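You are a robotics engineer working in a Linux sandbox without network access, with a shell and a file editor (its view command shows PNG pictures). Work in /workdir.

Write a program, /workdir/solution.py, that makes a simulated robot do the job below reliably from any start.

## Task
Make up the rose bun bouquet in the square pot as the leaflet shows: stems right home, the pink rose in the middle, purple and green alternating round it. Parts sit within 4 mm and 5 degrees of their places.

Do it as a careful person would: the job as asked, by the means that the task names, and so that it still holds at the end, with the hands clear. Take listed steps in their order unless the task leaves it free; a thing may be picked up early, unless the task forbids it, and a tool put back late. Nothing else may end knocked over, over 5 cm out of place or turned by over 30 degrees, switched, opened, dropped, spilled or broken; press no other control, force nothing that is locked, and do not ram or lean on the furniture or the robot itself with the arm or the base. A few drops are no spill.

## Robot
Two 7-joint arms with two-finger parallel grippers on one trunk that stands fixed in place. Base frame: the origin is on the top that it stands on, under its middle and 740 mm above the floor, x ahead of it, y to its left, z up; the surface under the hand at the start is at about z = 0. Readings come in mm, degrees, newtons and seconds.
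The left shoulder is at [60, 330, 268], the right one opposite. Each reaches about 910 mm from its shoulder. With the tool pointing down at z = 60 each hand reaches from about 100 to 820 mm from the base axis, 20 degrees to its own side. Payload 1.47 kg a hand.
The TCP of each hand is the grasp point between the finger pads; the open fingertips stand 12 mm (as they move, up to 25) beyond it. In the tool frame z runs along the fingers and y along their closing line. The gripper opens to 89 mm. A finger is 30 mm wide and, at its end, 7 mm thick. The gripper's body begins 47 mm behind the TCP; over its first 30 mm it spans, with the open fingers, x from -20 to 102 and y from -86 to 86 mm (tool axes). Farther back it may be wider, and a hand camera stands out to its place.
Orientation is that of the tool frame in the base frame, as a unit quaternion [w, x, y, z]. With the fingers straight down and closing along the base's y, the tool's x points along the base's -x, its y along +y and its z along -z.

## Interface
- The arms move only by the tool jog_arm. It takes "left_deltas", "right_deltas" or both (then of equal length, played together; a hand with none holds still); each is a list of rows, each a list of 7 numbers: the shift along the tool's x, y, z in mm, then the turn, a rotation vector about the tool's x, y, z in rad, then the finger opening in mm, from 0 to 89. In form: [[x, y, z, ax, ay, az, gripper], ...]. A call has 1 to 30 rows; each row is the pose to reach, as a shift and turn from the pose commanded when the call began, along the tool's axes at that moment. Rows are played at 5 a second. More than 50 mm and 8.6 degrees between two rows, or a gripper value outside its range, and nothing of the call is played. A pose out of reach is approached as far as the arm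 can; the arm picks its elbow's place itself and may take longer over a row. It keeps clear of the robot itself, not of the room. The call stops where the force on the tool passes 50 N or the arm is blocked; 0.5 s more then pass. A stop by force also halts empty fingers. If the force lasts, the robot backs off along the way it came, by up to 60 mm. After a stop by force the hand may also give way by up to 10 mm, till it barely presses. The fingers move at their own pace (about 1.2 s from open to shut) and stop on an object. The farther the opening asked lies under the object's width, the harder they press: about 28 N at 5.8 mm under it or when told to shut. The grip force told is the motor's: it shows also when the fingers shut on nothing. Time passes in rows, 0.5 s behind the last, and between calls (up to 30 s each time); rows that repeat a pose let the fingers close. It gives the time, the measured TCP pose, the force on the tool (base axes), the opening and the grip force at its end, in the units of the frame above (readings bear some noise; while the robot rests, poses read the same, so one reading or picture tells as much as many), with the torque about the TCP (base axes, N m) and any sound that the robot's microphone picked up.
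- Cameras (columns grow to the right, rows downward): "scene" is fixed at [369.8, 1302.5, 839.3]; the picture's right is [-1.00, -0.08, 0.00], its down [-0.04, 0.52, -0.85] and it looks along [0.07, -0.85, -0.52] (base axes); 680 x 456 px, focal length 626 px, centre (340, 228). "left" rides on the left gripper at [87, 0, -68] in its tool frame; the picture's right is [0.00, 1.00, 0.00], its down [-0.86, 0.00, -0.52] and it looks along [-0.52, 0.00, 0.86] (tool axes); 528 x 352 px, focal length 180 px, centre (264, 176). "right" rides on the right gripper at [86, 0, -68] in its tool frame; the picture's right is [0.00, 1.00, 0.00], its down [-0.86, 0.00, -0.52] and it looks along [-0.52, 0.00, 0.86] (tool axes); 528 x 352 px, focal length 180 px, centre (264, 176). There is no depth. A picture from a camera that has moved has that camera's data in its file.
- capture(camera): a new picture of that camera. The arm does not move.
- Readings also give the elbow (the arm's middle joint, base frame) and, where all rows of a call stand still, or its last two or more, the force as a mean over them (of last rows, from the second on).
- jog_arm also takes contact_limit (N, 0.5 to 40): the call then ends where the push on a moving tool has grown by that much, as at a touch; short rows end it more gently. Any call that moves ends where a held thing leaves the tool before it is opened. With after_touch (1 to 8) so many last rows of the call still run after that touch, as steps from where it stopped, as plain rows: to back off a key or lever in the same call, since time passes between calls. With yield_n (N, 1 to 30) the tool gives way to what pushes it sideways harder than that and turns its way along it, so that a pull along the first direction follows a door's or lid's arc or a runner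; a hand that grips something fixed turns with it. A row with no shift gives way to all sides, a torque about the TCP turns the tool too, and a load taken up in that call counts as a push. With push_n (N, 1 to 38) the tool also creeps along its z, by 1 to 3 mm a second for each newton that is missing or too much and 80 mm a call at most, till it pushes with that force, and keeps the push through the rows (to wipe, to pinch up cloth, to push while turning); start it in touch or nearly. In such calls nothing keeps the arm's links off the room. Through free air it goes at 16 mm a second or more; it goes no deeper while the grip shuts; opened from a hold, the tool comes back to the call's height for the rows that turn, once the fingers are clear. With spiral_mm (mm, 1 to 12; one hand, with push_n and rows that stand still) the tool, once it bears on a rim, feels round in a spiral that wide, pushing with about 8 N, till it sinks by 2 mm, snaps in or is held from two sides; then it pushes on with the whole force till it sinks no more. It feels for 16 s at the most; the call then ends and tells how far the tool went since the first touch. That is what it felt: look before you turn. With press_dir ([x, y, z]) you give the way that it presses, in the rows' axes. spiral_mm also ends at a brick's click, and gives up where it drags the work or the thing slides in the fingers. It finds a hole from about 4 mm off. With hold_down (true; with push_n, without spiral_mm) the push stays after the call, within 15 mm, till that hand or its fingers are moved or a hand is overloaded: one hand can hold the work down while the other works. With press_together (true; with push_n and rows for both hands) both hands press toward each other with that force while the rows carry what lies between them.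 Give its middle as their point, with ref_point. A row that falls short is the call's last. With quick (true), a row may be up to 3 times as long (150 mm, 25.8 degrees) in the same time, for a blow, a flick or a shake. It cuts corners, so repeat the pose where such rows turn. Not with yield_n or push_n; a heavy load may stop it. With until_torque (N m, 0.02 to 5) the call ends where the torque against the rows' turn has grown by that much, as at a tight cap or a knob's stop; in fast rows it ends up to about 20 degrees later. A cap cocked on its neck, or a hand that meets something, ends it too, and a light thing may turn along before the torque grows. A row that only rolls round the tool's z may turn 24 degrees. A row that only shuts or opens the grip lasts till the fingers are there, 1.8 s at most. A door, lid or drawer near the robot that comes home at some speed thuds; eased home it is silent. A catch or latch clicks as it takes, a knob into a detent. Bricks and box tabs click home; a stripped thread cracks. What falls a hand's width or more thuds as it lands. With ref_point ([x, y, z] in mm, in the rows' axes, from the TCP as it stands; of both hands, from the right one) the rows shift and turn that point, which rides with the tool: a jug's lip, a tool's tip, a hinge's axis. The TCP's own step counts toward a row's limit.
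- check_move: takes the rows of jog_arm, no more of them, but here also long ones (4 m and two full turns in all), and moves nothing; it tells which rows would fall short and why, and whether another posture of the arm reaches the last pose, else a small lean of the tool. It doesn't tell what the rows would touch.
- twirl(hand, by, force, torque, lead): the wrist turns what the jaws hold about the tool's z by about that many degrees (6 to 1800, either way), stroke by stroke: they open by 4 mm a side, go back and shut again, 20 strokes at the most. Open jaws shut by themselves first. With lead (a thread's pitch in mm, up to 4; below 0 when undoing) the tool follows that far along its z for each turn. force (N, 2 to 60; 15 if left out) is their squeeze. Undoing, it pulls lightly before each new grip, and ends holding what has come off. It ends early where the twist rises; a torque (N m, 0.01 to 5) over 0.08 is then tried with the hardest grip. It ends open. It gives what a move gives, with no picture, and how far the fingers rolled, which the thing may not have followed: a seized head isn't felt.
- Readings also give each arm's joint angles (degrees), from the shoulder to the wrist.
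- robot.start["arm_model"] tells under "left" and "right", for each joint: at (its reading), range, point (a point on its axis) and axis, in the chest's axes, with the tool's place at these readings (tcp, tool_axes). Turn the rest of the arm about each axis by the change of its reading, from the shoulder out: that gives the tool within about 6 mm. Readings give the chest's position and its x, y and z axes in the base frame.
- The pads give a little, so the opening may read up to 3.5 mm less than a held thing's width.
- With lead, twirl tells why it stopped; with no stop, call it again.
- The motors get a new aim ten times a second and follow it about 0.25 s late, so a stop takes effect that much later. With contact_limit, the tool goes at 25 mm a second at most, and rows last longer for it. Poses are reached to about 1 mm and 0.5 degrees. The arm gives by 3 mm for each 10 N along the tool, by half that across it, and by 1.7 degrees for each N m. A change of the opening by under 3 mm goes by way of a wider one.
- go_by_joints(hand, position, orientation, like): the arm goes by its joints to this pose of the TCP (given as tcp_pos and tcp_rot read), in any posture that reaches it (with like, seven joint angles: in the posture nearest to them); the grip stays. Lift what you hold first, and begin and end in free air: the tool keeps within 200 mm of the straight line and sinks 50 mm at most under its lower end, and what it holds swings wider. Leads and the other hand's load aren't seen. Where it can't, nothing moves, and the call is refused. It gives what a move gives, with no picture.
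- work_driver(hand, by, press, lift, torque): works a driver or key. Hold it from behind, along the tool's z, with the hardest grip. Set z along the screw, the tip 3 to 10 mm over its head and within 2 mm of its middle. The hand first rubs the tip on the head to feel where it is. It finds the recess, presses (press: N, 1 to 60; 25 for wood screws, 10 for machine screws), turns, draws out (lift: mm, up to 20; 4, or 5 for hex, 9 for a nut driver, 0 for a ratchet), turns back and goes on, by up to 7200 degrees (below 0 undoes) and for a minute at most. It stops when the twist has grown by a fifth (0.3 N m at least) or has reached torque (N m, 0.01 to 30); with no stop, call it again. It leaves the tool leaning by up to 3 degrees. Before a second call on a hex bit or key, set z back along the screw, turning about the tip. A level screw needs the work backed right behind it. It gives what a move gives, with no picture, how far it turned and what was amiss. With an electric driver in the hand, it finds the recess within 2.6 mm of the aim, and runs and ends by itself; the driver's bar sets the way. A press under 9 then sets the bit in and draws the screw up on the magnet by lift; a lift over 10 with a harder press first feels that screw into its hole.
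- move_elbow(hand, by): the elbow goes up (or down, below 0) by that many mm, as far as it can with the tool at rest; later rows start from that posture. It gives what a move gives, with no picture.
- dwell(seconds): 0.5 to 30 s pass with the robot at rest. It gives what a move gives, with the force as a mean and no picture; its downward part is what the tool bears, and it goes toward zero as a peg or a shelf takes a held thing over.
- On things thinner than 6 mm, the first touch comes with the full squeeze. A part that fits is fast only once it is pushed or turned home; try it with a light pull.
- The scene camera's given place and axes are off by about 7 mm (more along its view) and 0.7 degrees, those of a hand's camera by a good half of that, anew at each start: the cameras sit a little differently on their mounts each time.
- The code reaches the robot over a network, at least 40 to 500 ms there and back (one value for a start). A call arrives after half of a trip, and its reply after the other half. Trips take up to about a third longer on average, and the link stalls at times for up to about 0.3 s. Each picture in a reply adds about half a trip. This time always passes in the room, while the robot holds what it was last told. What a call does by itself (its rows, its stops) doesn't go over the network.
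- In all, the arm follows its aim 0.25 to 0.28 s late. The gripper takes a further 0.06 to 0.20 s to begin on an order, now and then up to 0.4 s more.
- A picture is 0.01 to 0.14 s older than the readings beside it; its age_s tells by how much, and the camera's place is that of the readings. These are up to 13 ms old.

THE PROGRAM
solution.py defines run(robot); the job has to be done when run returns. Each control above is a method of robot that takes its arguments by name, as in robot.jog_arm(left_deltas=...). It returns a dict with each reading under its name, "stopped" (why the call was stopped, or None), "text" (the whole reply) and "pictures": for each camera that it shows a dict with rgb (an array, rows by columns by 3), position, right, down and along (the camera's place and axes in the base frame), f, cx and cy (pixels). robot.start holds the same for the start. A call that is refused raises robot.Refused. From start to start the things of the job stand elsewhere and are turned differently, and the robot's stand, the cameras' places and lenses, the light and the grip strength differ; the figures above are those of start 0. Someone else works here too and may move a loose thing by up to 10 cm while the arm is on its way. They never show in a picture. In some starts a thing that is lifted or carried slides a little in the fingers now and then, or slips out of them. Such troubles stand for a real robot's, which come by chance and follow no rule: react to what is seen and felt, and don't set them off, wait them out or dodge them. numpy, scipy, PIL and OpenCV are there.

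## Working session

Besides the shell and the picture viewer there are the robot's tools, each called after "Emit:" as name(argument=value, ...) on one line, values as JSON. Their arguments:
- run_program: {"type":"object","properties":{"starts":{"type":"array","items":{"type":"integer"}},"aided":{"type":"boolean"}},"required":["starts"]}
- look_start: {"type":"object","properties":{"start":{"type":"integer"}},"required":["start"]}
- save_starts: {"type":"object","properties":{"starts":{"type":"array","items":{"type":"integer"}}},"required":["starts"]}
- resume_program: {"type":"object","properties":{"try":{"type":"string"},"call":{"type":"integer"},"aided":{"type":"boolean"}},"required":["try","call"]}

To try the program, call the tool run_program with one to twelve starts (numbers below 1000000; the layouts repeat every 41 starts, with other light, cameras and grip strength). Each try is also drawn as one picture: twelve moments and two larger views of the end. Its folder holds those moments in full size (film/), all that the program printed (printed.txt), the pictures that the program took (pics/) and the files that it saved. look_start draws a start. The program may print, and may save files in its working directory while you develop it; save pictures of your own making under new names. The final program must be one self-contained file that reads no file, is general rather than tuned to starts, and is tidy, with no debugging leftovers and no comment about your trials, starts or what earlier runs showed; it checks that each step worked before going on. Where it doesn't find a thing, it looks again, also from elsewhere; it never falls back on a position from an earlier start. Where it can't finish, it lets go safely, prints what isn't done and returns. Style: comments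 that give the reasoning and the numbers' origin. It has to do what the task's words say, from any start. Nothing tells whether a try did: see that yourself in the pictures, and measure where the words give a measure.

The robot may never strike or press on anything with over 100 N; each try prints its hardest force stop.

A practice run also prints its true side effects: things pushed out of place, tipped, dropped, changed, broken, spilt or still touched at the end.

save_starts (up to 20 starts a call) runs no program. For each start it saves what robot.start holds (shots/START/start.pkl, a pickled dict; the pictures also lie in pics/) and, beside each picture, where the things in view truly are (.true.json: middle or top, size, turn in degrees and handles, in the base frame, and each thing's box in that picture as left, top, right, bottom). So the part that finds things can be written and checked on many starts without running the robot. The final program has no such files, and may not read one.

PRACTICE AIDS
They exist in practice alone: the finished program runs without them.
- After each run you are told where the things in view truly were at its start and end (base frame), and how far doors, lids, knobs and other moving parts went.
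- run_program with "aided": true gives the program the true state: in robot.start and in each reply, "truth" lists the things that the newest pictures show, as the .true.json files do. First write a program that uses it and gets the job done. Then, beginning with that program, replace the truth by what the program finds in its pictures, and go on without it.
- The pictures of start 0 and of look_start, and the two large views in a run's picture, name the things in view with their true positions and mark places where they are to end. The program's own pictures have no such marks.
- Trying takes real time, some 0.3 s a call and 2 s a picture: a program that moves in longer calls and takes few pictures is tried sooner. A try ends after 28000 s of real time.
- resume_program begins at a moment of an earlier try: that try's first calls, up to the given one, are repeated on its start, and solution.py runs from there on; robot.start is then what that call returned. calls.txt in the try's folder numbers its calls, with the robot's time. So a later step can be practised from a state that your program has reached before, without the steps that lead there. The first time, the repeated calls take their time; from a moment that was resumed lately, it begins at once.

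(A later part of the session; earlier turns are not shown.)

```bash
cd /workdir; cat src/j_room.py src/k_plan.py
```

```text
# ------------------------------------------------------------------ looking

class Room:
    """What is known of the surroundings, and the looking that finds it out."""

    def __init__(self, robot):
        self.hands = [Hand(robot, name, self) for name in HANDS]
        self.hands[0].other, self.hands[1].other = self.hands[::-1]
        self.feet = np.array([hand.arm.foot for hand in self.hands])
        self.rng = np.random.default_rng(0)
        self.corners, self.walls, self.stock, self.views = None, [], None, []

    def solids(self, *but):
        # Till they are found, things may stand anywhere; the tallest, a plant, is 300 mm high.
        things = self.stock.solids(*but) if self.stock else [Blanket(300, self.feet)]
        return [TABLE] + MAST + self.walls + things

    def survey(self):
        """Find all things from high up; where one is missing, look from more places."""
        first = self.stock is None
        for hand in self.hands:
            self.rise(hand)
        self.views = self.first_look() if first else []
        for more in (10 if first else 14, 8, 8):
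            self.stock = None
            self.look_round(more)
            if first:
                calibrate(self.views)
                self.corners, self.walls = find_table(self.views, self.feet)
            self.stock = Stock(self.views, self.corners, self.feet)
            if not self.stock.missing():
                return

    def rise(self, hand):
        """Bring the empty hand up over everything, straight up as far as that way is free."""
        T = shifted(hand.T, np.outer(np.arange(0, max(400 - hand.T[2, 3], 1), 15), UP))
        q, free = hand.arm.track(T, np.tile(hand.q, (len(T), 1)))
        if self.stock:
            gap = np.minimum(*hand.clearances(q, hand.balls(), hand.obstacles()))
            free &= gap > min(gap[0] - 2, 10)
        steps = np.cumprod(free).sum()
        if steps > 1:
            hand.line(T[steps - 1], 30)
        if self.stock and hand.T[2, 3] < 350:
            self.make_way(hand, [])
        hand.grip(OPEN)

    def first_look(self):
        """Turn each wrist round: that shows the table and the walls, with the arms still."""
        views = []
        for hand in self.hands:
            for roll in np.radians([135, 45, -45, -135]) * (1 if hand.q[6] > 0 else -1):
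                with suppress(Hitch):
                    hand.go(np.r_[hand.q[:6], roll])
                    views.append(hand.look())
        self.corners, self.walls = find_table(views, self.feet)
        return views

    def high_postures(self, hand, spots):
        """Poses and postures high over the spots. The fingers point down, and where it is far, outward."""
        n = len(spots)
        out = unit(spots - hand.arm.foot) * 0.7 * ramp(dist(spots, hand.arm.foot), 550, 750)[:, None]
        T = pose(spots + UP * self.rng.uniform(355, 420, (n, 1)),
                 frame(out - UP, heading(self.rng.uniform(0, 2 * np.pi, n))))
        T = T[hand.arm.in_reach(T)]
        index, q = hand.arm.postures(T, 1)
        return T[index], q

    def look_round(self, more):
        """Add views from high up, each where it shows most of what has been seen least."""
        cells = plan_grid(self.corners.min(0), self.corners.max(0), 50).reshape(-1, 3)
        cells = cells[on_table(self.corners, cells, 10) & (dist(cells[:, None], self.feet).min(1) < 900)]

        def worth(view, points):
            return view.sees(points) * np.minimum(1, (520 / dist(points, view.eye)) ** 4)

        stations = {}
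        for hand in self.hands:
            view = hand.blank_view()
            T, q = self.high_postures(hand, self.rng.choice(cells, 300))
            stations[hand] = q, np.array([worth(view, carry(view.tool @ back, cells)) for back in inverse(T)])
        for _ in range(more):
            cover = sum((worth(view, cells) for view in self.views), np.zeros(len(cells)))
            # Each camera needs seven views or so to be calibrated.
            gain = {hand: shows @ np.exp(-cover / 1.5) / (1 + hand.cost(q) / 3)
                    * (1 + (sum(view.camera is hand.camera for view in self.views) < 7))
                    for hand, (q, shows) in stations.items()}
            for hand in sorted(self.hands, key=lambda hand: -gain[hand].max()):
                k = hand.go_to_best(stations[hand][0], -gain[hand])
                if k is not None:
                    self.views.append(hand.look())
                    stations[hand][1][k] = 0
                    break

    def make_way(self, hand, places):
        """Take this arm up, and out of the way that the other needs to work at the places."""
        shoulder = hand.other.arm.foot + 450 * UP
        lanes = [np.linspace(place + 350 * UP, end, 8) for place in places for end in (place, shoulder)]
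        lanes = [Balls(np.c_[lane, np.zeros(len(lane))]) for lane in lanes]

        def crowding(q):
            balls = np.array([hand.shape(posture) for posture in q])
            return (330 - clearance(balls[:, 8:], lanes, 330)) / 30

        n = 150
        spots = hand.arm.foot + heading(self.rng.uniform(0, 2 * np.pi, n)) * self.rng.uniform(300, 480, (n, 1))
        q = self.high_postures(hand, spots)[1]
        cost = crowding(q) + hand.cost(q)
        if hand.T[2, 3] < 350 or crowding([hand.q])[0] > 1.5:
            hand.go_to_best(q, cost)

    def free_hand(self, part):
        """The hand that is best placed to look at the part; the other makes way for it."""
        hand = min(self.hands, key=lambda hand: dist(hand.T[:3, 3], part.centre)
                   + 3 * max(dist(hand.arm.foot, part.centre) - 650, 0))
        self.make_way(hand.other, [part.centre])
        return hand

    def view_of(self, hand, part, earlier=()):
        """A close picture in which the part is in plain sight, from another side than the earlier ones."""
        n, marks, view = 500, carry(part.T, part.marks), hand.blank_view()
        aim = marks.mean(0)
        R = frame(-UP + self.rng.normal(0, 0.4, (n, 3)) * (1, 1, 0), heading(self.rng.uniform(0, 2 * np.pi, n)))
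        # The part is to appear in the middle of the picture's upper half, which the fingers leave free.
        ray = np.c_[self.rng.uniform(-0.6, 0.6, n), self.rng.uniform(-0.55, 0, n), np.ones(n)]
        far = self.rng.uniform(170, 330, n)
        T = pose(aim - (R @ carry(CAMERA, unit(ray) * far[:, None])[..., None])[..., 0], R)
        keep = hand.arm.in_reach(T) & (clearance(carry_balls(T, hand.balls()), hand.obstacles()) > 27)
        index, q = hand.arm.postures(T[keep], 1)
        T, far = T[keep][index], far[keep][index]
        eyes = carry(T, CAMERA[:3, 3])
        rays = marks[:, None] + unit(eyes[:, None] - marks)[:, :, None] * np.geomspace(8, 160, 8)[:, None]
        rays = np.concatenate([rays, 0 * rays[..., :1]], 3).reshape(-1, 8, 4)
        seen = (clearance(rays, self.solids(part, hand.part), 1) > 0).reshape(-1, len(marks))
        seen &= view.sees(carry(view.tool @ inverse(T), marks))
        cost = 8 * (1 - seen.mean(1)) + far / 80 + 0.5 * hand.cost(q) + 0.1 * np.abs(q - hand.q).sum(1)
        if isinstance(part, Pot):  # at a slant it is seen against the glare on the wood, or other white things
            cost += 15 * np.maximum(angle_between(eyes - aim, UP) - 25 * DEG, 0)
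        for other in earlier:
            cost += 4 * np.maximum(1 - angle_between(eyes - aim, other.eye - aim) / (55 * DEG), 0)
        if hand.go_to_best(q, cost) is None:
            raise Hitch(f"the {hand.name} hand cannot get a look at the {part.name}")
        return hand.look()

    def two_views(self, hand, part, earlier=()):
        """The earlier close pictures of a part, and two more."""
        views = list(earlier)
        for _ in range(2):
            views.append(self.view_of(hand, part, views))
        return views

    def seek(self, part, views):
        """Fit a part to close pictures. From afar its direction may have been misjudged, so others are tried."""
        stock = self.stock
        standing = isinstance(part, (Pot, Holder)) and part.tilt < 2 * DEG
        result = stock.fit(part, views, SLIDING if standing else ANY_WAY)
        if isinstance(part, Stem) and part.seat is None and result.share < 0.75:
            guesses = [result.T] + stalk_guesses(views, carry(part.T, 106 * UP), STEM_LENGTH,
                                                 stock.pieces(part), stock.rack)
            return max((stock.fit(part, views, ANY_WAY, T=T) for T in guesses), key=lambda r: r.seen * r.share)
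        if isinstance(part, Rose) and len(views) > 2:
            turned = np.vstack([[np.eye(4)], Rose.tumbles]) @ pose(-part.middle * UP)
            others = (stock.fit(part, views, ANY_WAY, reaches=(5, 3, 2), T=T)
                      for T in pose(part.moved_to(result.T).centre) @ turned)
            return max([result, *others], key=lambda r: r.share + stock.rose_credit(part.moved_to(r.T), views))
        return result

    def measure(self, part, views):
        """Correct a part's pose from close pictures."""
        result = self.seek(part, views)
        if result.share < GOOD_SHARE + 0.1 * part.roughness:
            self.stock.keep_off(part)
            raise Trouble(f"the {part.name} is not where it was")
        self.stock.put_at(part, result.T)

    def study(self, hand, part):
        """Measure a part's pose, and those of its loose neighbours, from close pictures."""
        views = self.two_views(hand, part)
        result = self.seek(part, views)
        in_doubt = abs(result.share - GOOD_SHARE) < 0.15
        if isinstance(part, Rose):
            # One that stands upright in the open shows nine tenths of its outline, and has a credit of 0.3.
            in_doubt = (part.tilt > 35 * DEG or result.share < 0.87
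                        or self.stock.rose_credit(part.moved_to(result.T), views) < 0.22)
        if in_doubt:
            with suppress(Hitch):
                views = self.two_views(hand, part, views)
        self.measure(part, views)
        for other in self.stock.parts:
            if other not in (part, hand.part) and other.seat is None and dist(other.centre, part.centre) < 130:
                result = self.stock.fit(other, views, SLIDING)
                if result.share > 0.6 and result.seen > 130:
                    self.stock.put_at(other, result.T)

    def has_moved(self, part, view):
        """Whether one picture shows that the part has left its place; None if it shows too little of it.

        The bouquet moves as one, so any of its smooth parts that is seen in place vouches for it.
        """
        witnesses = [part] if part.seat is None else [
            other for other in self.stock.parts if other.seat is not None and not other.roughness]
        moved = None
        for witness in witnesses:
            result = self.stock.fit(witness, [view], SLIDING)
            if result.seen >= 40:
                # One picture alone may be 2.5 mm off.
                shift = dist(witness.moved_to(result.T).centre, witness.centre)
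                moved = bool(result.share < GOOD_SHARE or shift > 4 + witness.roughness)
                if not moved:
                    break
        return moved

# ------------------------------------------------------------------ planning a transfer

# Straight moves: toward a part, up with it, and away from it; and how high over its place it stops for a last look.
APPROACH, LIFT, RETREAT, HOVER = 70.0, 90.0, 60.0, 12.0

# A straight way in and out again: the tool's pose at contact, the fingers' opening when they are
# off the part, the posture in which the way in begins, and the shift that leads out.
Stroke = namedtuple("Stroke", "cost hand grasp T opening q way_out")
NO_STROKE = Stroke(np.inf, *[None] * 6)


def cheapest(strokes):
    return min(strokes, key=lambda stroke: stroke.cost, default=NO_STROKE)


def best_stroke(hand, grasp, T, opening, legs, solids):
    """The best of the tool poses T, each with its straight legs (shift, balls, balls at its far end).

    The first leg is the way in, the second the way out; a third leads to a bend in the way in.
    """
    gap = np.where(hand.arm.in_reach(T), FAR, 0)
    for count, (shift, balls, far_balls) in enumerate(legs):
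        for share in (0, 0.12, 0.3, 0.5, 0.75, 1):
            live = gap > 2
            at = carry_balls(shifted(T, share * shift)[live], far_balls if share > 0.7 else balls)
            # The far ends are where free moves begin, and those are less exact.
            gap[live] = np.minimum(gap[live], clearance(at, solids, 15) - 5 * share ** 2 * (count < 2))
    index, q = hand.arm.postures(T[gap > 2], 3 if (gap > 2).sum() > 8 else 8)
    if not len(q):
        return NO_STROKE
    index = np.flatnonzero(gap > 2)[index]
    ends, worst = [], 0
    for shift, balls, _ in legs:
        at = q
        for share in (0, 0.5, 1):
            at, reached = hand.arm.track(shifted(T, share * shift)[index], at)
            link_gap = hand.link_clearance(at, balls, solids)
            cost = hand.cost(at) + 30 / np.maximum(link_gap, 1)
            worst = np.maximum(worst, np.where(reached & (link_gap > 8), cost, np.inf))
        ends.append(at)
    # Gaps beyond 8 mm are well over what the pictures and the arm can be off by.
    cost = worst + 12 / np.minimum(gap[index], 8)
    k = cost.argmin()
    if cost[k] == np.inf:
        return NO_STROKE
    return Stroke(cost[k], hand, grasp, T[index[k]], opening, ends[0][k],
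                  np.broadcast_to(legs[1][0], (len(T), 3))[index[k]])


def plan_pick(hand, part, grasp, solids):
    """Come in along the fingers, shut them, and lift: straight up, or from under something, back as well."""
    T = part.T @ part.symmetry @ grasp.T
    back = -T[:, :3, 2]
    held = hand_balls(grasp.width)
    loaded = np.vstack([held, carry_balls(inverse(grasp.T), part.balls)])
    if part.tilt < 35 * DEG:  # it may stand in a hole or a cup
        ways = [(18, part.T[:3, 2], 0), (9, part.T[:3, 2], 1.5)] + [(9, back, 2)] * isinstance(part, Rose)
    else:
        ways = [(18, UP, 0), (9, UP, 1.5), (9, back, 2)]
    for play, way_out, cost in ways:
        wide = hand_balls(grasp.width + play)
        stroke = best_stroke(hand, grasp, T, grasp.width + play,
                             [(APPROACH * back, wide, wide), (LIFT * way_out, held, loaded)], solids)
        if stroke.hand:
            cost += 2 * sum(dist(place, part.centre) < 30 for place in hand.mishaps)
            return stroke._replace(cost=stroke.cost + cost + grasp.cost)
    return NO_STROKE


def plan_picks(part, grasps, hands, solids):
    """The picks that can be done; solids(hand, part) tells what is in a hand's way."""
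    picks = (plan_pick(hand, part, grasp, solids(hand, part)) for hand in hands for grasp in grasps)
    return [pick for pick in picks if pick.hand]


def plan_put(hand, part, grasp, goal, way_in, solids):
    """Bring the part to the goal by way of the shifts way_in, open a little, and draw back along the fingers."""
    T = goal @ part.symmetry @ grasp.T
    held, wide = hand_balls(grasp.width), hand_balls(grasp.width + 9)
    loaded = np.vstack([held, carry_balls(inverse(grasp.T), part.balls)])
    legs = [(way_in[0], held, loaded), (-RETREAT * T[:, :3, 2], wide, wide)] + [(at, held, held) for at in way_in[1:]]
    return best_stroke(hand, grasp, T, grasp.width + 9, legs, solids)


# A place in the bouquet: the part that takes the new one up, and the new one's pose in its frame.
Place = namedtuple("Place", "base offset")
# What to do with a part: pick it so, then fit it to the place or (rest not None) lay it down so.
Plan = namedtuple("Plan", "cost part pick place rest")
NO_PLAN = Plan(np.inf, *[None] * 4)


def plan_fit(hand, part, grasp, place, solids):
    goal = place.base.T @ place.offset @ pose(part.spare * UP)
    axis = goal[:3, 2]
    stroke = plan_put(hand, part, grasp, goal, [part.entry * axis], solids)
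    if stroke.hand or axis[2] > 0.99:
        return stroke
    # Where the place leans toward something, the part comes straight down till it is just over it.
    bend = (part.depth + HOVER) * axis
    stroke = plan_put(hand, part, grasp, goal, [bend + (part.entry - part.depth - HOVER) * UP, bend], solids)
    return stroke._replace(cost=stroke.cost + 1)


def plan_lay(hand, part, grasp, rest, solids, short=5.0):
    """Laying down ends by touch, so the plan may stop short by that much."""
    return plan_put(hand, part, grasp, shifted(rest, short * UP), [LIFT * UP], solids)


def plan_slide(room, pot):
    """Slide the empty pot away from an arm's column, if a cup would come too near it for a hand to fit between.

    A hand needs 150 mm from the column's axis. The pot goes 40 mm, so it stays within 5 cm of its place.
    """
    def elbow_room(shift):
        cups = carry(shifted(pot.T, shift) @ IN_POT @ STEM_SEATS, STEM_LENGTH * UP)
        return dist(cups[:, None, :2], room.feet[:, :2]).min()

    if elbow_room(0) > 150:
        return NO_STROKE
    sides = carry(pot.T, np.vstack([np.linspace(*carry(T, [(50, -50, z), (50, 50, z)]), 8)
                                    for T in QUARTERS for z in (15, 45, 85)]))
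    solids = room.stock.solids(pot) + room.walls + MAST
    for shift in sorted(ring(40, 0, 24), key=elbow_room, reverse=True)[:7]:
        if gaps_at(np.vstack([sides + shift / 2, sides + shift]), solids).min() > 5:
            hand = min(room.hands, key=lambda hand: dist(hand.arm.foot, pot.centre))
            wide, held = hand_balls(25), hand_balls(3)
            return cheapest(best_stroke(hand, grasp, pot.T @ pot.symmetry @ grasp.T, 25,
                                        [(APPROACH * UP, wide, wide), (shift, held, held)], hand.obstacles(pot))
                            for grasp in pot.grasps)
    return NO_STROKE


def resting_poses(room, part, rests):
    """Poses in which the part could be laid down in the open, in each of these ways in turn."""
    spots = room.stock.free_spots(part, 40 if isinstance(part, Rose) else 85)
    spots = spots[np.abs(dist(spots[:, None], room.feet).min(1) - 420) < 220]
    for k in range(200 * bool(len(spots))):
        spot = spots[int(len(spots) * room.rng.uniform() ** 3)]
        yield pose(spot, turn(UP * room.rng.uniform(0, 2 * np.pi))) @ rests[k * len(rests) // 200]


def plan_relay(room, part, picks, fits, solids):
    """Lay the part down so that it can be picked again for one of the fits (strokes), by either hand.

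    Failing that, and as a last resort, it is laid anyhow in the open, from where a second such move will do it.
    """
    plans, makeshift = [], NO_PLAN
    for rest in resting_poses(room, part, part.rests) if picks else ():
        laid = part.moved_to(rest)
        second = min((fit.cost + plan_pick(fit.hand, laid, fit.grasp, solids(fit.hand, part)).cost
                      for fit in fits if room.stock.ready(laid)), default=np.inf)
        for pick in picks * bool(second < np.inf or not makeshift.part):
            put = plan_lay(pick.hand, part, pick.grasp, rest, solids(pick.hand, part))
            if put.hand:
                plan = Plan(pick.cost + put.cost + min(second, 1000), part, pick, None, rest)
                if second < np.inf:
                    plans.append(plan)
                else:
                    makeshift = plan
                break
        if len(plans) >= 6:
            break
    return min(plans, key=lambda plan: plan.cost, default=makeshift)


def plan_transfer(room, parts, places, hands, solids):
    """The next thing to do toward getting one of the parts into one of the places.

    The hardest place goes first, while there is a choice of parts for it.
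    """
    fits = [[plan_fit(hand, parts[0], grasp, place, solids(hand, *parts)) for hand in room.hands
             for grasp in parts[0].grasps if grasp.exact] for place in places]
    place, fits = max(zip(places, fits), key=lambda pair: np.nan_to_num(cheapest(pair[1]).cost, posinf=0))
    fits = sorted((fit for fit in fits if fit.cost < np.inf), key=lambda fit: fit.cost + fit.grasp.cost)
    direct = [Plan(pick.cost + fit.cost, part, pick, place, None)
              for part in parts if room.stock.ready(part)
              for fit in fits if fit.hand in hands
              for pick in [plan_pick(fit.hand, part, fit.grasp, solids(fit.hand, part))] if pick.hand]
    best = min(direct, key=lambda plan: plan.cost, default=NO_PLAN)
    # A transfer without any difficulty costs about 5.
    if best.cost < 12 or not fits:
        return best
    picks = {part: plan_picks(part, part.grasps, hands, solids) for part in parts}
    for part in sorted(parts, key=lambda part: cheapest(picks[part]).cost):
        # Where it is hemmed in or hardly in reach, a few mm or degrees may make the difference.
        for _ in range(20):
            if cheapest(picks[part]).cost < 10:
                break
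            picks[part] += plan_picks(part, [varied(grasp, room.rng) for grasp in part.grasps], hands, solids)
        relay = plan_relay(room, part, sorted(picks[part], key=lambda pick: pick.cost)[:5], fits[:3], solids)
        if relay.cost < best.cost + 3:
            return relay._replace(place=place)
    return best
```

```bash
cd /workdir; cat src/m_job.py
```

```text
# ------------------------------------------------------------------ the job

# The task allows 4 mm; the pictures measure to about 1 mm.
TOLERANCE = 3.0
MOST_SETBACKS, MOST_IN_A_ROW, MOST_TRANSFERS = 30, 12, 70


class Job:
    def __init__(self, robot):
        self.room = Room(robot)
        self.pot_slid = False

    @property
    def stock(self):
        return self.room.stock

    def next_step(self):
        """The leaflet's first step that is not done: the name of the part wanted, and its places."""
        stock = self.stock
        if not stock.begun:
            return "holder", [Place(pot, IN_POT) for pot in stock.named("pot")]
        stems = [stock.taken(seat) for seat in STEM_SEATS]
        if not all(stems):
            return "stem", [Place(stock.holder, seat) for seat, stem in zip(STEM_SEATS, stems) if not stem]
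        roses = [stock.taken(seat @ IN_CUP) for seat in STEM_SEATS]
        for colour in ("green", "purple"):
            # Colours alternate: the next cup must not have this one, nor the opposite cup the other.
            places = [Place(stems[k], IN_CUP) for k in range(4) if not roses[k] and all(
                (rose.colour == colour) == ((k - i) % 2 == 0) for i, rose in enumerate(roses) if rose)]
            if places:
                return colour + " rose", places
        return None if stock.taken(ON_TOP) else ("pink rose", [Place(stock.holder, ON_TOP)])

    def transfer(self, name, places):
        """Fit one such part, or lay one out so that it can be fitted next."""
        room = self.room
        parts = [part for part in self.stock.named(name) if part.seat is None]
        if not parts or not places:
            raise Trouble(f"the {name if places else 'pot'} is not to be found")
        if isinstance(places[0].base, Pot):
            self.slide_pot(places[0].base)
        # One that sits badly in its place is put right before anything else.
        for part, place in product(parts, places):
            if dist(part.centre, carry(place.base.T @ place.offset, part.middle * UP)) < 35:
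                parts, places = [part], [place]
                break
        # For the first choice the other arm counts as out of the way, but for its shoulder.
        plan = plan_transfer(room, parts, places, room.hands,
                             lambda hand, *but: room.solids(*but) + hand.other.shoulder())
        if not plan.part:
            # From afar, a part may seem more hemmed in than it is.
            for part in parts:
                room.study(room.free_hand(part), part)
            raise Hitch(f"there is no way to get a {name} into its place")
        hand, part, base = plan.pick.hand, plan.part, plan.place.base
        room.make_way(hand.other, [part.centre, base.centre] + ([] if plan.rest is None else [plan.rest[:3, 3]]))
        hand.mishaps.append(part.centre)  # till it has the part
        hand.grip(OPEN)
        if isinstance(base, Pot):
            room.study(hand, base)
        room.study(hand, part)
        plan = plan_transfer(room, [part], [plan.place], [hand], lambda h, *but: (
            h.obstacles(*but) if h is hand else room.solids(*but) + hand.shoulder()))
        if not plan.part:
            raise Hitch(f"seen from close by, the {hand.name} hand cannot take the {name}")
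        self.pick(part, plan.pick)
        hand.mishaps.pop()
        if plan.rest is None:
            self.fit(hand, plan.place)
        else:
            self.lay_down(hand, plan.rest)

    def slide_pot(self, pot):
        """Get the empty pot clear of the arms' columns, where there is need and room for that."""
        room = self.room
        if self.pot_slid or not plan_slide(room, pot).hand:
            return
        room.study(room.free_hand(pot), pot)
        stroke = plan_slide(room, pot)
        if stroke.hand:
            room.make_way(stroke.hand.other, [pot.centre])
            self.take_hold(pot, stroke)
            self.pot_slid = True
            try:
                # It drags with about 8 N.
                stroke.hand.line(shifted(stroke.hand.T, stroke.way_out), 4, contact_limit=18)
            finally:
                self.let_go(stroke.hand)

    def take_hold(self, part, stroke):
        hand, grasp = stroke.hand, stroke.grasp
        hand.grip(stroke.opening)
        hand.go(stroke.q)
        entry = hand.T
        try:
            # Someone may move it up to the last moment, so it is looked at before and after the way in.
            if self.room.has_moved(part, hand.look()):
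                raise Hitch(f"the {part.name} has shifted")
            hand.reach(stroke.T, 5, contact_limit=8)
            if self.room.has_moved(part, hand.look()):
                raise Hitch(f"the {part.name} has shifted")
            hand.grip(grasp.width - part.squeeze)
            if part.roughness:
                # How wide it is depends on how its petals lie.
                if hand.squeeze < 9:
                    hand.grip(hand.opening - 3.5)
                grasp = grasp._replace(width=np.clip(hand.width, grasp.width - 4, grasp.width + 2))
            if not hand.grips(grasp):
                raise Trouble(f"the fingers shut to {hand.width:.0f} mm, which is not the {part.name}")
        except Trouble:
            hand.shunned.append(stroke.q)
            hand.grip(stroke.opening)
            hand.line(entry)
            raise
        # The fingers have centred it between them.
        off = carry(inverse(hand.T), stroke.T[:3, 3])[1]
        hand.part, hand.grasp = part, grasp._replace(T=inverse(part.T) @ hand.T @ pose([0, off, 0]))
        hand.bias = np.eye(4)

    def pick(self, part, stroke):
        hand = stroke.hand
        self.take_hold(part, stroke)
        if part.roughness:
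            # The turn of its petals makes it seem up to 5 mm off; that is noted before it can slide.
            view = hand.look()
            hand.bias = hand.grasp.T @ inverse(view.tool) @ self.fit_load(hand, view)[1].T
        hand.reach(shifted(hand.T, stroke.way_out), 12)
        self.watch_load(hand)

    def fit_load(self, hand, view):
        """The pose in which the held part should appear in the hand's own picture, and the fit to that picture."""
        T = view.tool @ inverse(hand.grasp.T) @ hand.bias
        # Held for fitting, the part lies between the camera and the fingers; held otherwise, partly behind them.
        bare = View(view.picture, view.camera, () if hand.grasp.exact else hand_outline(hand.width))
        # A long part may have swung round the line between the fingertips.
        tips, fits = view.tool @ pose((finger_tip(hand.width) - 8) * UP), []
        for swing in [0] if hand.part.roughness else sorted(range(-60, 61, 10), key=abs):
            start = tips @ pose(R=turn([0, swing * DEG, 0])) @ inverse(tips) @ T
            fits.append(self.stock.fit(hand.part, [bare], IN_FINGERS, view.tool[:3, :3], T=start, held=True))
            if fits[-1].share > 0.7:
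                break
        # Seen end on, a cup fits many poses; the further one is turned, the better it has to fit.
        return T, max(fits, key=lambda result: result.seen * result.share ** 2
                      / (1 + angle_between(result.T[:3, 2], T[:3, 2])))

    def watch_load(self, hand, least=0.0):
        """Take a picture, and see in it how the part lies in the fingers now. Returns the view.

        A shift, or a swing of its lower end, by less than least (mm) is put down to the picture.
        """
        part, view = hand.part, hand.look()
        expected, result = self.fit_load(hand, view)
        if not hand.grips(hand.grasp) or (result.share < GOOD_SHARE and hand.grasp.exact):
            raise Trouble(f"the {part.name} has slipped")
        shift = max(dist(part.moved_to(result.T).centre, part.moved_to(expected).centre),
                    part.middle * angle_between(result.T[:3, 2], expected[:3, 2]))
        if shift > max(least, 1.6 * part.roughness) and result.share >= GOOD_SHARE:
            part.T = result.T @ inverse(hand.bias)
            hand.grasp = hand.grasp._replace(T=inverse(part.T) @ view.tool)
        return view

    def stroke_to(self, hand, place):
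        stroke = plan_fit(hand, hand.part, hand.grasp, place, hand.obstacles())
        if not stroke.hand:
            raise Hitch(f"as it is held, the {hand.part.name} cannot be fitted")
        return stroke

    def fit(self, hand, place):
        """Put the held part into its place, right home."""
        room, stock, part = self.room, self.stock, hand.part
        root = stock.holder if stock.begun else place.base
        # Stop high over the place first, to see that the pot still stands there.
        q = self.stroke_to(hand, place).q
        heights = np.array([120, 80, 40])
        q, reached = hand.arm.track(shifted(hand.arm.forward(q), np.outer(heights, UP)), np.tile(q, (3, 1)))
        hand.go_to_best(q[reached], -heights[reached])
        in_doubt = room.has_moved(root, self.watch_load(hand)) is not False
        for go in range(3):
            was = root.centre
            if in_doubt:
                room.study(hand, root)
            # One picture may raise a false alarm; it is not heeded again once two have shown that nothing moved.
            if self.insert(hand, place, root if go == 0 or dist(was, root.centre) > TOLERANCE else None):
                break
            in_doubt = True
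        else:
            raise Trouble(f"the {part.name} does not go into its place")
        self.let_go(hand)
        part.checked = False
        if isinstance(part, Holder):
            part.T = root.T @ place.offset
            stock.seat(part, np.eye(4))
            stock.seat(root, inverse(IN_POT))
        else:
            stock.seat(part, place.base.seat @ place.offset)

    def insert(self, hand, place, watched):
        """One go at the place, given up if the watched part is seen to have moved.

        Tells whether the held part is home; if not, it has been drawn back.
        """
        part, stroke = hand.part, self.stroke_to(hand, place)
        hand.go(stroke.q)
        entry = hand.T
        # The part's turn about its own axis stays as planned while the rest is corrected.
        seat = stroke.T @ inverse(stroke.grasp.T) @ pose(-part.spare * UP)
        # How far the part is from the camera is known least well, so a miss is most likely this way.
        across = unit(np.cross(stroke.T[:3, 1], seat[:3, 2]))

        def over(height, aside=0.0):
            return shifted(seat @ pose(height * UP) @ hand.grasp.T, aside * across)

        def short():
            if not hand.grips(hand.grasp):
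                raise Trouble(f"the {part.name} has slipped")
            return carry(inverse(seat), part.T[:3, 3])[2]

        home = False
        try:
            if hand.line(over(part.depth + HOVER), 5, contact_limit=6):
                return False
            view = self.watch_load(hand, 2.5)
            if watched and self.room.has_moved(watched, view):
                return False
            for aside in (0, 3, -3):
                hand.reach(over(part.depth + 6, aside))
                if not hand.line(over(-8, aside), 3, contact_limit=4):
                    return False
                if short() < max(part.depth - 8, part.spare + 1):
                    break
                hand.reach(over(part.depth + 6, aside))
            else:
                return False
            if isinstance(part, Stem) or short() > part.spare + 2:
                hand.press(-seat[:3, 2], part.push)
            home = -6 < short() < part.spare + 5
            return home
        finally:
            if not home:
                if carry(inverse(seat), part.T[:3, 3])[2] < part.depth + HOVER:
                    hand.line(over(part.depth + HOVER), 12)
                hand.line(entry, 12)

    def let_go(self, hand):
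        opening, hand.part = hand.width + 9, None
        hand.grip(opening)
        hand.line(hand.T @ pose(-RETREAT * UP), 12)

    def lay_down(self, hand, rest=None):
        """Lay the held part down in that pose, or else wherever there is room."""
        part = hand.part

        def strokes(rests, short):
            found = (plan_lay(hand, part, hand.grasp, rest, hand.obstacles(), short) for rest in rests)
            return (stroke for stroke in found if stroke.hand)

        # If the fingers reach lower than the part, they touch down first and it drops the last bit.
        # The last resort is to set it down as it hangs from fingers that point straight down.
        hanging = pose(R=np.diag([1.0, -1, -1]) @ hand.grasp.T[:3, :3].T)
        hanging = shifted(hanging, -carry(hanging, np.vstack(part.shape))[:, 2].min() * UP)
        for short, rests in ((5, part.rests), (15, part.rests), (30, part.rests), (30, [hanging])):
            stroke = cheapest(strokes([] if rest is None else [rest], short))
            if not stroke.hand:
                self.room.make_way(hand.other, [part.centre])
                stroke = cheapest(islice(strokes(resting_poses(self.room, part, rests), short), 6))
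            if stroke.hand:
                break
        else:
            raise Hitch(f"there is no room to lay the {part.name} down")
        hand.go(stroke.q)
        with suppress(Trouble):
            self.watch_load(hand)
        rest = shifted(stroke.T @ inverse(stroke.grasp.T), -short * UP)
        hand.line(shifted(rest @ hand.grasp.T, -6 * UP), 4, contact_limit=4)
        if not hand.grips(hand.grasp):
            raise Trouble(f"the {part.name} has slipped")
        self.let_go(hand)
        self.stock.put_at(part, rest)

    def inspect(self):
        """See from close by that each fitted part sits in its place; one that does not counts as loose."""
        room, stock = self.room, self.stock
        # A stem that bears a rose is judged by the rose, and the pot by the holder.
        fitted = [part for part in stock.parts if part.seat is not None and not isinstance(part, Pot)
                  and not (isinstance(part, Stem) and stock.taken(part.seat @ IN_CUP))]

        def misplaced(part, result):
            # A rose that is down in its cup is held to its place by the wall, with 2.5 mm of play,
            # and its petals make it seem up to 2.5 mm further off.
            off = carry(inverse(part.T), part.moved_to(result.T).centre) - part.middle * UP
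            return (result.share < GOOD_SHARE or abs(off[2]) > TOLERANCE + part.roughness
                    or np.hypot(*off[:2]) > TOLERANCE + 2 * part.roughness or result.T[:3, 2] @ part.T[:3, 2] < 0.99)

        for _ in range(len(fitted)):
            part = next((part for part in fitted if not part.checked), None)
            if not part:
                return
            hand = room.free_hand(part)
            # What looks amiss from two sides is looked at from two more before it is believed.
            views = []
            for _ in range(2):
                views = room.two_views(hand, part, views)
                room.measure(stock.holder, views)
                result = stock.fit(part, views, ANY_WAY)
                if not misplaced(part, result):
                    break
            else:
                result = room.seek(part, views)
                if result.share < GOOD_SHARE:
                    raise Trouble(f"the {part.name} is not in its place")
                stock.unseat(part, result.T)
                raise Hitch(f"the {part.name} does not sit right")
            part.checked = True
            # Whatever else looks disturbed in these pictures gets a look of its own.
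            for other in fitted:
                if other is not part:
                    result = stock.fit(other, views, ANY_WAY)
                    if result.seen > 100:
                        other.checked = not misplaced(other, result)

    def free_hands(self):
        """Lay down what is still held; what has slipped out has to be found again."""
        for hand in self.room.hands:
            if hand.part:
                hand.grip(hand.opening)
                if hand.grips(hand.grasp):
                    self.lay_down(hand)
                else:
                    self.stock.parts.remove(hand.part)
                    hand.part = None
                    raise Trouble(f"the {hand.name} hand has lost its load")

    def work(self):
        """Do the leaflet's steps till all are done, or the setbacks are too many."""
        stale, setbacks, in_a_row = True, 0, 0
        for _ in range(MOST_TRANSFERS):
            try:
                self.free_hands()
                if stale:
                    self.room.survey()
                    stale = False
                self.inspect()
                step = self.next_step()
                if not step:
                    return True
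                self.transfer(*step)
                in_a_row = 0
            except (Trouble, ValueError, IndexError) as trouble:
                # The last two come from pictures that show nothing to compute with.
                print(f"Setback: {trouble}.")
                setbacks, in_a_row = setbacks + 1, in_a_row + 1
                stale |= not isinstance(trouble, Hitch) or in_a_row % 3 == 0
                if setbacks == MOST_SETBACKS or in_a_row == MOST_IN_A_ROW:
                    break
        return False

    def leave(self):
        """Let go of everything and take the hands up."""
        for hand in self.room.hands:
            with suppress(Trouble):
                if hand.part and hand.grips(hand.grasp):
                    with suppress(Trouble):
                        self.lay_down(hand)
                if hand.part:
                    # There is no better place than right under the hand.
                    hand.line(shifted(hand.T, -hand.T[2, 3] * UP), contact_limit=4)
                    self.let_go(hand)
                self.room.rise(hand)

    def open_points(self):
        """The parts that have not been seen to sit in their places."""
        parts = self.stock.parts if self.stock else []
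        left = {name: count - sum(part.name == name and part.seat is not None for part in parts)
                for name, count in KIT.items() if name != "pot"}
        return [f"{count} x {name}" for name, count in left.items() if count] or ["the last inspection"]


def run(robot):
    job = Job(robot)
    done = job.work()
    job.leave()
    print("The bouquet is made up." if done else "Not done: " + ", ".join(job.open_points()) + ".")
```

```bash
cd /workdir; grep -v '  pic' runs/023_start46/trace.txt | cut -c1-200 | head -150
```

```text
[47]     fit holder 4 S 0.05/629 moved [-3.2 -1.2  0. ] 2.2 err [-346.9  431.2   -0.3] tilt 0.0/0
[47] survey -> 18 views, walls 2, missing [] hol[ 214. -104.   95.] pot[418. -30.  50.] ste[329. 138. 106.] ste[ 24. 207.  24.] ste[407. 227.  24.] ste[262. 283.  24.] gre[702. 136.  27.] gre[ 749. -1
[47] inspect 
[47] slide_pot 
[47] plan_transfer -> holder [ 214.2 -103.9   95. ] cost 4.6 right -0/53 open 71 direct 2.4s
[52]     fit pot 2 S 0.73/519 moved [ 0.1  0.4 -0.2] 0.2 err [ 0.   0.1 -0.8] tilt 0.2/0
[52]     fit pot 2 S 0.73/519 moved [ 0.1  0.4 -0.2] 0.2 err [ 0.   0.1 -0.8] tilt 0.2/0
[56]     fit holder 2 S 0.95/455 moved [-0.6  0.1  0.1] 0.1 err [-0.4  0.2 -0.2] tilt 0.1/0
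[56]     fit holder 2 S 0.95/455 moved [-0.6  0.1  0.1] 0.1 err [-0.4  0.2 -0.2] tilt 0.1/0
[56] plan_transfer -> holder [ 213.6 -103.8   95. ] cost 8.6 right -0/53 open 71 direct 1.3s
[56] pick 
[61]     fit holder 1 S 0.95/222 moved [0.3 0.2 0. ] 0.1 err [-0.1  0.3 -0.3] tilt 0.1/0
[62]    jog_arm right [212.9, -104.1, 167.1] F [1.0, 0.2, -0.2] w 70.7 0.1 
[63]     fit holder 1 S 0.96/338 moved [ 0.  -0.1  0.3] 0.1 err [-0.4  0.1  0. ] tilt 0.1/0
[66]     fit holder 1 H 0.90/335 moved [0.  0.  0.4] 0.1 err [-0.3 -0.2  0.8] tilt 0.1/0
[66] fit 
[69]     fit holder 1 H 0.90/342 moved [ 0.8 -0.2 -0.1] 0.6 err [ 0.1 -0.3  0.4] tilt 0.8/1
[69]     fit pot 1 S 0.92/49 moved [-0.2 -0.5 -0. ] 0.1 err [-0.2 -0.5 -0.5] tilt 0.0/0
[69] insert 
[71]    jog_arm right [417.2, -28.9, 266.1] F [0.8, 0.5, -1.6] w 53.9 26.5 
[72]     fit holder 1 H 0.91/340 moved [-0.3  0.1 -0. ] 0.4 err [-0.4  0.6  0.2] tilt 0.1/0
[72]     fit pot 1 S 0.93/45 moved [2.1 0.7 0. ] 0.1 err [ 2.1  0.8 -0.5] tilt 0.0/0
[74]    jog_arm right [417.5, -29.0, 213.6] F [-0.4, -0.1, 0.7] w 53.9 27.1 ['stopped in row 19 (right hand): touch']
[76] inspect 
[85]     fit holder 2 S 0.94/642 moved [0.  1.  0.2] 0.2 err [ 0.   0.1 -0.1] tilt 0.1/0
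[85]     fit holder 2 A 0.94/644 moved [-0.1  0.   0.4] 0.1 err [-0.   0.1  0.1] tilt 0.1/0
[85] plan_transfer -> stem [329.4 137.7 106.5] cost 5.0 left 25/53 open 71 direct 4.2s
[88] PRINT Setback: the left hand cannot get a look at the stem.
[88] inspect 
[88] plan_transfer -> stem [329.4 137.7 106.5] cost 5.6 right 15/53 open 71 direct 4.5s
[96]     fit stem 2 A 0.98/250 moved [-0.1 -0.8  1.1] 0.9 err [ 0.2  0.1 -0.9] tilt 1.6/1
[96]     fit stem 2 A 0.98/250 moved [-0.1 -0.8  1.1] 0.9 err [ 0.2  0.1 -0.9] tilt 1.6/1
[96] plan_transfer -> stem [329.4 136.9 107.6] cost 7.4 right 45/53 open 71 direct 1.1s
[96] pick 
[99]     fit stem 1 S 1.00/124 moved [-0.7  0.3  0. ] 0.3 err [-0.5  0.4 -0.8] tilt 1.6/1
[100]    jog_arm right [322.5, 135.8, 124.5] F [-0.1, -0.1, -0.4] w 70.9 0.0 
[101]     fit stem 1 S 0.91/186 moved [-1.1  0.1  0.3] 2.9 err [-1.   0.2 -0.6] tilt 1.7/1
[104]     fit stem 1 H 0.96/233 moved [-1.5 -0.2  0.5] 0.6 err [-0.7 -0.1 -0.2] tilt 1.1/2
[104] fit 
[106]     fit stem 1 H 0.93/230 moved [ 0.7 -0.7  0.1] 0.4 err [-0.6  0.6 -0.3] tilt 22.4/22
[106]     fit holder 1 S 0.95/145 moved [-0.3  0.2 -0.1] 0.4 err [-0.3  0.3 -0.4] tilt 0.0/0
[106] insert 
[108]    jog_arm right [452.0, 46.1, 208.5] F [0.3, 0.3, 0.3] w 54.1 26.8 
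[109]     fit stem 1 H 0.85/190 moved [ 0.1 -0.3 -0. ] 0.5 err [-0.2  0.5  0.1] tilt 22.1/22
[109]     fit holder 1 S 0.80/440 moved [-0.5  1.2  0.3] 0.3 err [-0.5  1.2 -0. ] tilt 0.2/0
[111]    jog_arm right [443.8, 32.8, 166.9] F [0.6, -0.6, 1.9] w 54.1 26.6 ['stopped in row 16 (right hand): touch']
[112]    jog_arm right [443.3, 32.2, 166.9] F [2.1, 2.8, 11.5] w 54.1 26.5 
[114] inspect 
[120]     fit holder 2 S 0.76/782 moved [-0.7 -0.2 -0. ] 0.2 err [ 0.3 -0.2 -0.3] tilt 0.1/0
[120]     fit stem 2 A 0.93/123 moved [ 0.5  0.1 -0.8] 1.2 err [ 0.6  0.4 -0.7] tilt 22.1/22
[120]     fit holder 2 A 0.77/779 moved [-0. -0. -0.] 0.1 err [ 0.3 -0.2 -0.3] tilt 0.1/0
[120] plan_transfer -> stem [261.6 282.5  24. ] cost 5.9 right 58/53 open 71 direct 2.9s
[126]     fit stem 2 A 0.96/316 moved [ 0.  -0.   0.1] 1.9 err [ 0.4  0.6 -0.2] tilt 77.4/78
[126]     fit stem 2 A 0.96/316 moved [ 0.  -0.   0.1] 1.9 err [ 0.4  0.6 -0.2] tilt 77.4/78
[126] plan_transfer -> stem [261.6 282.5  24.1] cost 7.7 right 58/53 open 71 direct 0.7s
[126] pick 
[130]     fit stem 1 S 1.00/166 moved [0.1 0.  0. ] 0.2 err [ 0.5  0.5 -0.2] tilt 77.4/78
[131]    jog_arm right [273.3, 284.0, 36.6] F [-0.1, 0.3, 0.7] w 71.0 0.1 
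[132]     fit stem 1 S 0.97/260 moved [0.2 0.  0.2] 0.3 err [0.6 0.5 0.1] tilt 77.5/78
[135]     fit stem 1 H 0.96/262 moved [-0.3  0.   0.4] 0.2 err [-0.4  0.6  0.5] tilt 77.5/78
[135] fit 
[137]     fit stem 1 H 0.94/262 moved [-0.1  0.2 -0. ] 0.1 err [ 0.2 -0.4 -0.3] tilt 22.5/22
[137]     fit holder 1 S 0.00/0 moved [0. 0. 0.] 0.0 err [ 0.3 -0.1 -0.3] tilt 0.0/0
[137]     fit pot 1 S 0.00/0 moved [0. 0. 0.] 0.0 err [-0.7  0.9 -0.5] tilt 0.0/0
[137]     fit stem 1 S 0.00/0 moved [0. 0. 0.] 0.0 err [-0.   0.1  0.3] tilt 22.5/22
[144]     fit holder 2 S 0.98/412 moved [ 0.4 -0.4  0.2] 0.1 err [ 0.6 -0.5 -0.1] tilt 0.1/0
[144]     fit holder 2 S 0.98/412 moved [ 0.4 -0.4  0.2] 0.1 err [ 0.6 -0.5 -0.1] tilt 0.1/0
[144] insert 
[147]    jog_arm right [383.4, -108.0, 203.9] F [-0.2, -0.3, -0.2] w 53.9 26.7 
[148]     fit stem 1 H 0.93/254 moved [-0.  0.  0.] 0.2 err [-0.   0.2  0.1] tilt 22.5/22
[148]     fit holder 1 S 0.63/369 moved [-0.2 -1.4 -0.2] 0.4 err [ 0.5 -1.9 -0.5] tilt 0.1/0
[150]    jog_arm right [391.9, -93.4, 164.4] F [0.4, -0.4, -0.2] w 53.9 26.6 ['stopped in row 15 (right hand): touch']
[151]    jog_arm right [393.3, -93.2, 163.7] F [-2.6, -3.2, 9.3] w 53.9 27.1 
[153] inspect 
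[159]     fit holder 2 S 0.99/336 moved [0.5 0.2 0.2] 0.5 err [ 0.2 -0.3 -0.1] tilt 0.1/0
[159]     fit stem 2 A 0.95/108 moved [-0.5 -0.  -0.8] 1.6 err [ 0.8  0.2 -0.4] tilt 22.9/22
[159]     fit holder 2 A 0.98/339 moved [ 0.1 -0.   0.4] 0.2 err [ 0.3 -0.3  0.1] tilt 0.2/0
[159]     fit stem 2 A 0.83/48 moved [ 0.5  0.2 -0.3] 1.3 err [ 0.   0.3 -0.3] tilt 21.4/22
[159] plan_transfer -> stem [407.5 226.8  24. ] cost 6.5 right 58/53 open 71 direct 1.8s
[166]     fit stem 2 A 1.00/293 moved [-0.7  0.1  0.3] 2.6 err [ 0.1  0.3 -0.1] tilt 77.1/78
[166]     fit stem 2 A 1.00/293 moved [-0.7  0.1  0.3] 2.6 err [ 0.1  0.3 -0.1] tilt 77.1/78
[166] plan_transfer -> stem [406.8 226.9  24.3] cost 8.2 right 58/53 open 71 direct 0.9s
[166] pick 
[169]     fit stem 1 S 0.99/162 moved [-0.2 -0.5  0. ] 0.1 err [-0.1 -0.3 -0.1] tilt 77.2/78
[170]    jog_arm right [394.4, 227.5, 36.4] F [0.1, 0.1, 1.1] w 70.6 0.0 
[171]     fit stem 1 S 0.90/253 moved [-0.  -0.4  0.1] 0.2 err [ 0.1 -0.3 -0. ] tilt 77.2/78
[174]     fit stem 1 H 0.96/259 moved [1.  0.2 0.7] 0.3 err [0.5 0.2 0.5] tilt 77.1/78
[174] fit 
[178]     fit stem 1 H 0.96/258 moved [-0.2  0.2  0. ] 0.3 err [-0.4 -0.2 -0.2] tilt 22.2/22
[178]     fit holder 1 S 0.00/0 moved [0. 0. 0.] 0.0 err [ 0.2 -0.3 -0.3] tilt 0.0/0
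[178]     fit pot 1 S 0.00/0 moved [0. 0. 0.] 0.0 err [ 0.2  0.7 -0.5] tilt 0.0/0
[178]     fit stem 1 S 0.00/0 moved [0. 0. 0.] 0.0 err [-0.5 -0.9  0.3] tilt 22.5/22
[178]     fit stem 1 S 0.00/0 moved [0. 0. 0.] 0.0 err [0.8 0.3 0.3] tilt 22.5/22
[184]     fit holder 2 S 0.97/466 moved [0.4 0.2 0.1] 0.1 err [ 0.5 -0.1 -0.2] tilt 0.0/0
[184]     fit holder 2 S 0.97/466 moved [0.4 0.2 0.1] 0.1 err [ 0.5 -0.1 -0.2] tilt 0.0/0
[184] insert 
[188]    jog_arm right [493.1, -74.3, 204.5] F [0.0, 0.2, 0.8] w 53.9 26.7 
[189]     fit stem 1 H 0.96/183 moved [-0.1  0.  -0.1] 0.1 err [-0.3 -0.5 -0.5] tilt 22.6/23
[189]     fit holder 1 S 0.61/319 moved [ 0.6 -1.4 -0.2] 0.4 err [ 1.2 -1.5 -0.5] tilt 0.2/0
[191]    jog_arm right [477.5, -67.0, 163.7] F [0.7, -0.1, 1.3] w 53.9 27.2 ['stopped in row 15 (right hand): touch']
[192]    jog_arm right [478.0, -67.7, 162.9] F [2.9, -1.9, 12.1] w 53.9 27.0 
[194] inspect 
[200]     fit holder 2 S 0.94/327 moved [-0.1 -0.2 -0. ] 0.1 err [ 0.4 -0.4 -0.3] tilt 0.1/0
[200]     fit stem 2 A 0.79/129 moved [ 0.6  0.5 -0.8] 1.4 err [-0.3  1.4 -0.1] tilt 23.9/22
[200]     fit holder 2 A 0.93/334 moved [ 0.   0.  -0.1] 0.1 err [ 0.4 -0.4 -0.4] tilt 0.1/0
[200]     fit stem 2 A 1.00/149 moved [ 0.3  0.2 -1.1] 1.9 err [ 0.4 -0.4 -1. ] tilt 21.8/22
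[200]     fit stem 2 A 0.82/100 moved [-0.5  0.3 -1.3] 2.4 err [ 1.5 -0.2 -1.1] tilt 22.2/22
[200] plan_transfer -> stem [ 23.5 207.3  23.9] cost 15.0 right 78/53 open 62 relay [ 567.8 -179.4    2.8] 4.4s
[207]     fit stem 2 A 0.99/331 moved [-0.6 -0.1  0.2] 2.6 err [ 0.2  0.1 -0.2] tilt 77.4/78
[207]     fit stem 2 A 0.99/331 moved [-0.6 -0.1  0.2] 2.6 err [ 0.2  0.1 -0.2] tilt 77.4/78
[207] plan_transfer -> stem [ 23.  207.2  24.1] cost 15.6 right -78/7 open 25 relay [ 169.4 -154.3    2.8] 3.0s
[207] pick 
[211]     fit stem 1 S 1.00/145 moved [0.4 0.2 0. ] 0.2 err [ 0.7  0.2 -0.2] tilt 77.4/78
[212]    jog_arm right [54.6, 218.7, 36.3] F [-0.6, 0.7, -0.3] w 25.0 0.1 
[213]     fit stem 1 S 0.86/171 moved [-0.2 -0.2  0.1] 0.3 err [-0.1 -0.  -0.1] tilt 77.4/78
[216]     fit stem 1 H 0.91/127 moved [ 0.1 -0.2  0.8] 0.4 err [0.  0.1 0.6] tilt 77.3/77
[216] lay_down 
[218]     fit stem 1 H 0.86/133 moved [0.  0.1 0.3] 0.2 err [ 0.1  0.1 -0.1] tilt 77.5/78
[219]    jog_arm right [234.3, -161.8, 36.0] F [-1.3, -1.1, 1.6] w 7.1 26.7 ['stopped in row 26 (right hand): touch']
[221] inspect 
[221] plan_transfer -> stem [ 264.7 -176.1   24.1] cost 5.6 right 58/53 open 71 direct 1.2s
[228]     fit stem 2 A 0.98/301 moved [-0.1  0.6  0.3] 0.3 err [ 0.1 -0.1  0.2] tilt 77.5/78
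[228]     fit stem 2 A 0.98/301 moved [-0.1  0.6  0.3] 0.3 err [ 0.1 -0.1  0.2] tilt 77.5/78
[228] plan_transfer -> stem [ 264.5 -175.5   24.4] cost 7.4 right 58/53 open 71 direct 0.9s
[228] pick 
[232]     fit stem 1 S 0.98/167 moved [ 0.1 -0.  -0. ] 0.2 err [ 0.2 -0.3  0.2] tilt 77.5/78
[233]    jog_arm right [276.4, -179.1, 36.6] F [0.6, -0.8, 0.0] w 70.7 0.0 
[234]     fit stem 1 S 0.98/259 moved [-0.2  0.  -0. ] 0.1 err [-0.1 -0.2  0.2] tilt 77.5/78
[237]     fit stem 1 H 0.97/260 moved [-0.5  0.3  0.2] 0.3 err [-0.2  0.4 -0.1] tilt 77.3/78
[237] fit 
[239]     fit stem 1 H 0.98/258 moved [0.3 0.2 0.1] 0.4 err [-0.2 -0.3  0.2] tilt 22.3/22
[239]     fit holder 1 S 0.00/0 moved [0. 0. 0.] 0.0 err [ 0.4 -0.4 -0.3] tilt 0.0/0
[239]     fit pot 1 S 0.00/0 moved [0. 0. 0.] 0.0 err [ 0.4  0.6 -0.5] tilt 0.0/0
[239]     fit stem 1 S 0.00/0 moved [0. 0. 0.] 0.0 err [-0.2 -1.   0.3] tilt 22.5/22
[239]     fit stem 1 S 0.00/0 moved [0. 0. 0.] 0.0 err [-0.2  0.2  0.3] tilt 22.5/22
[239]     fit stem 1 S 0.00/0 moved [0. 0. 0.] 0.0 err [1.  0.2 0.3] tilt 22.5/22
[244]     fit holder 2 S 0.95/419 moved [-0.1  0.2  0.4] 0.1 err [ 0.3 -0.2  0.1] tilt 0.1/0
[244]     fit holder 2 S 0.95/419 moved [-0.1  0.2  0.4] 0.1 err [ 0.3 -0.2  0.1] tilt 0.1/0
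[244] insert 
[248]    jog_arm right [346.0, 17.9, 205.3] F [0.3, -0.2, -0.7] w 54.4 27.0 
[249]     fit stem 1 H 0.87/213 moved [ 0.   0.2 -0.1] 0.4 err [ 0.3  0.3 -0.1] tilt 22.7/23
[249]     fit holder 1 S 0.73/316 moved [-1.4  1.8 -0.2] 0.6 err [-1.1  1.6 -0.5] tilt 0.0/0
[251]    jog_arm right [360.8, 9.8, 164.9] F [-1.1, 0.1, -0.3] w 54.4 27.5 ['stopped in row 15 (right hand): touch']
[252]    jog_arm right [362.8, 10.9, 164.6] F [-5.1, 0.4, 10.6] w 54.4 26.6 
[254] inspect 
[260]     fit holder 2 S 0.81/423 moved [0.8 0.1 0.2] 0.5 err [ 0.1 -0.1 -0.1] tilt 0.2/0
[260]     fit stem 2 A 0.88/168 moved [ 0.   0.5 -1.1] 2.0 err [ 1.5  0.2 -0.6] tilt 23.2/22
[260]     fit holder 2 A 0.81/436 moved [ 0.  -0.   0.2] 0.3 err [ 0.2 -0.1 -0.1] tilt 0.3/0
[260]     fit stem 2 A 0.98/88 moved [ 0.3  0.  -1. ] 0.7 err [ 0.  -0.5 -0.8] tilt 22.3/22
[260]     fit stem 2 A 0.99/169 moved [ 0.3  0.1 -0.9] 2.2 err [-0.1  0.4 -0.7] tilt 22.3/22
```

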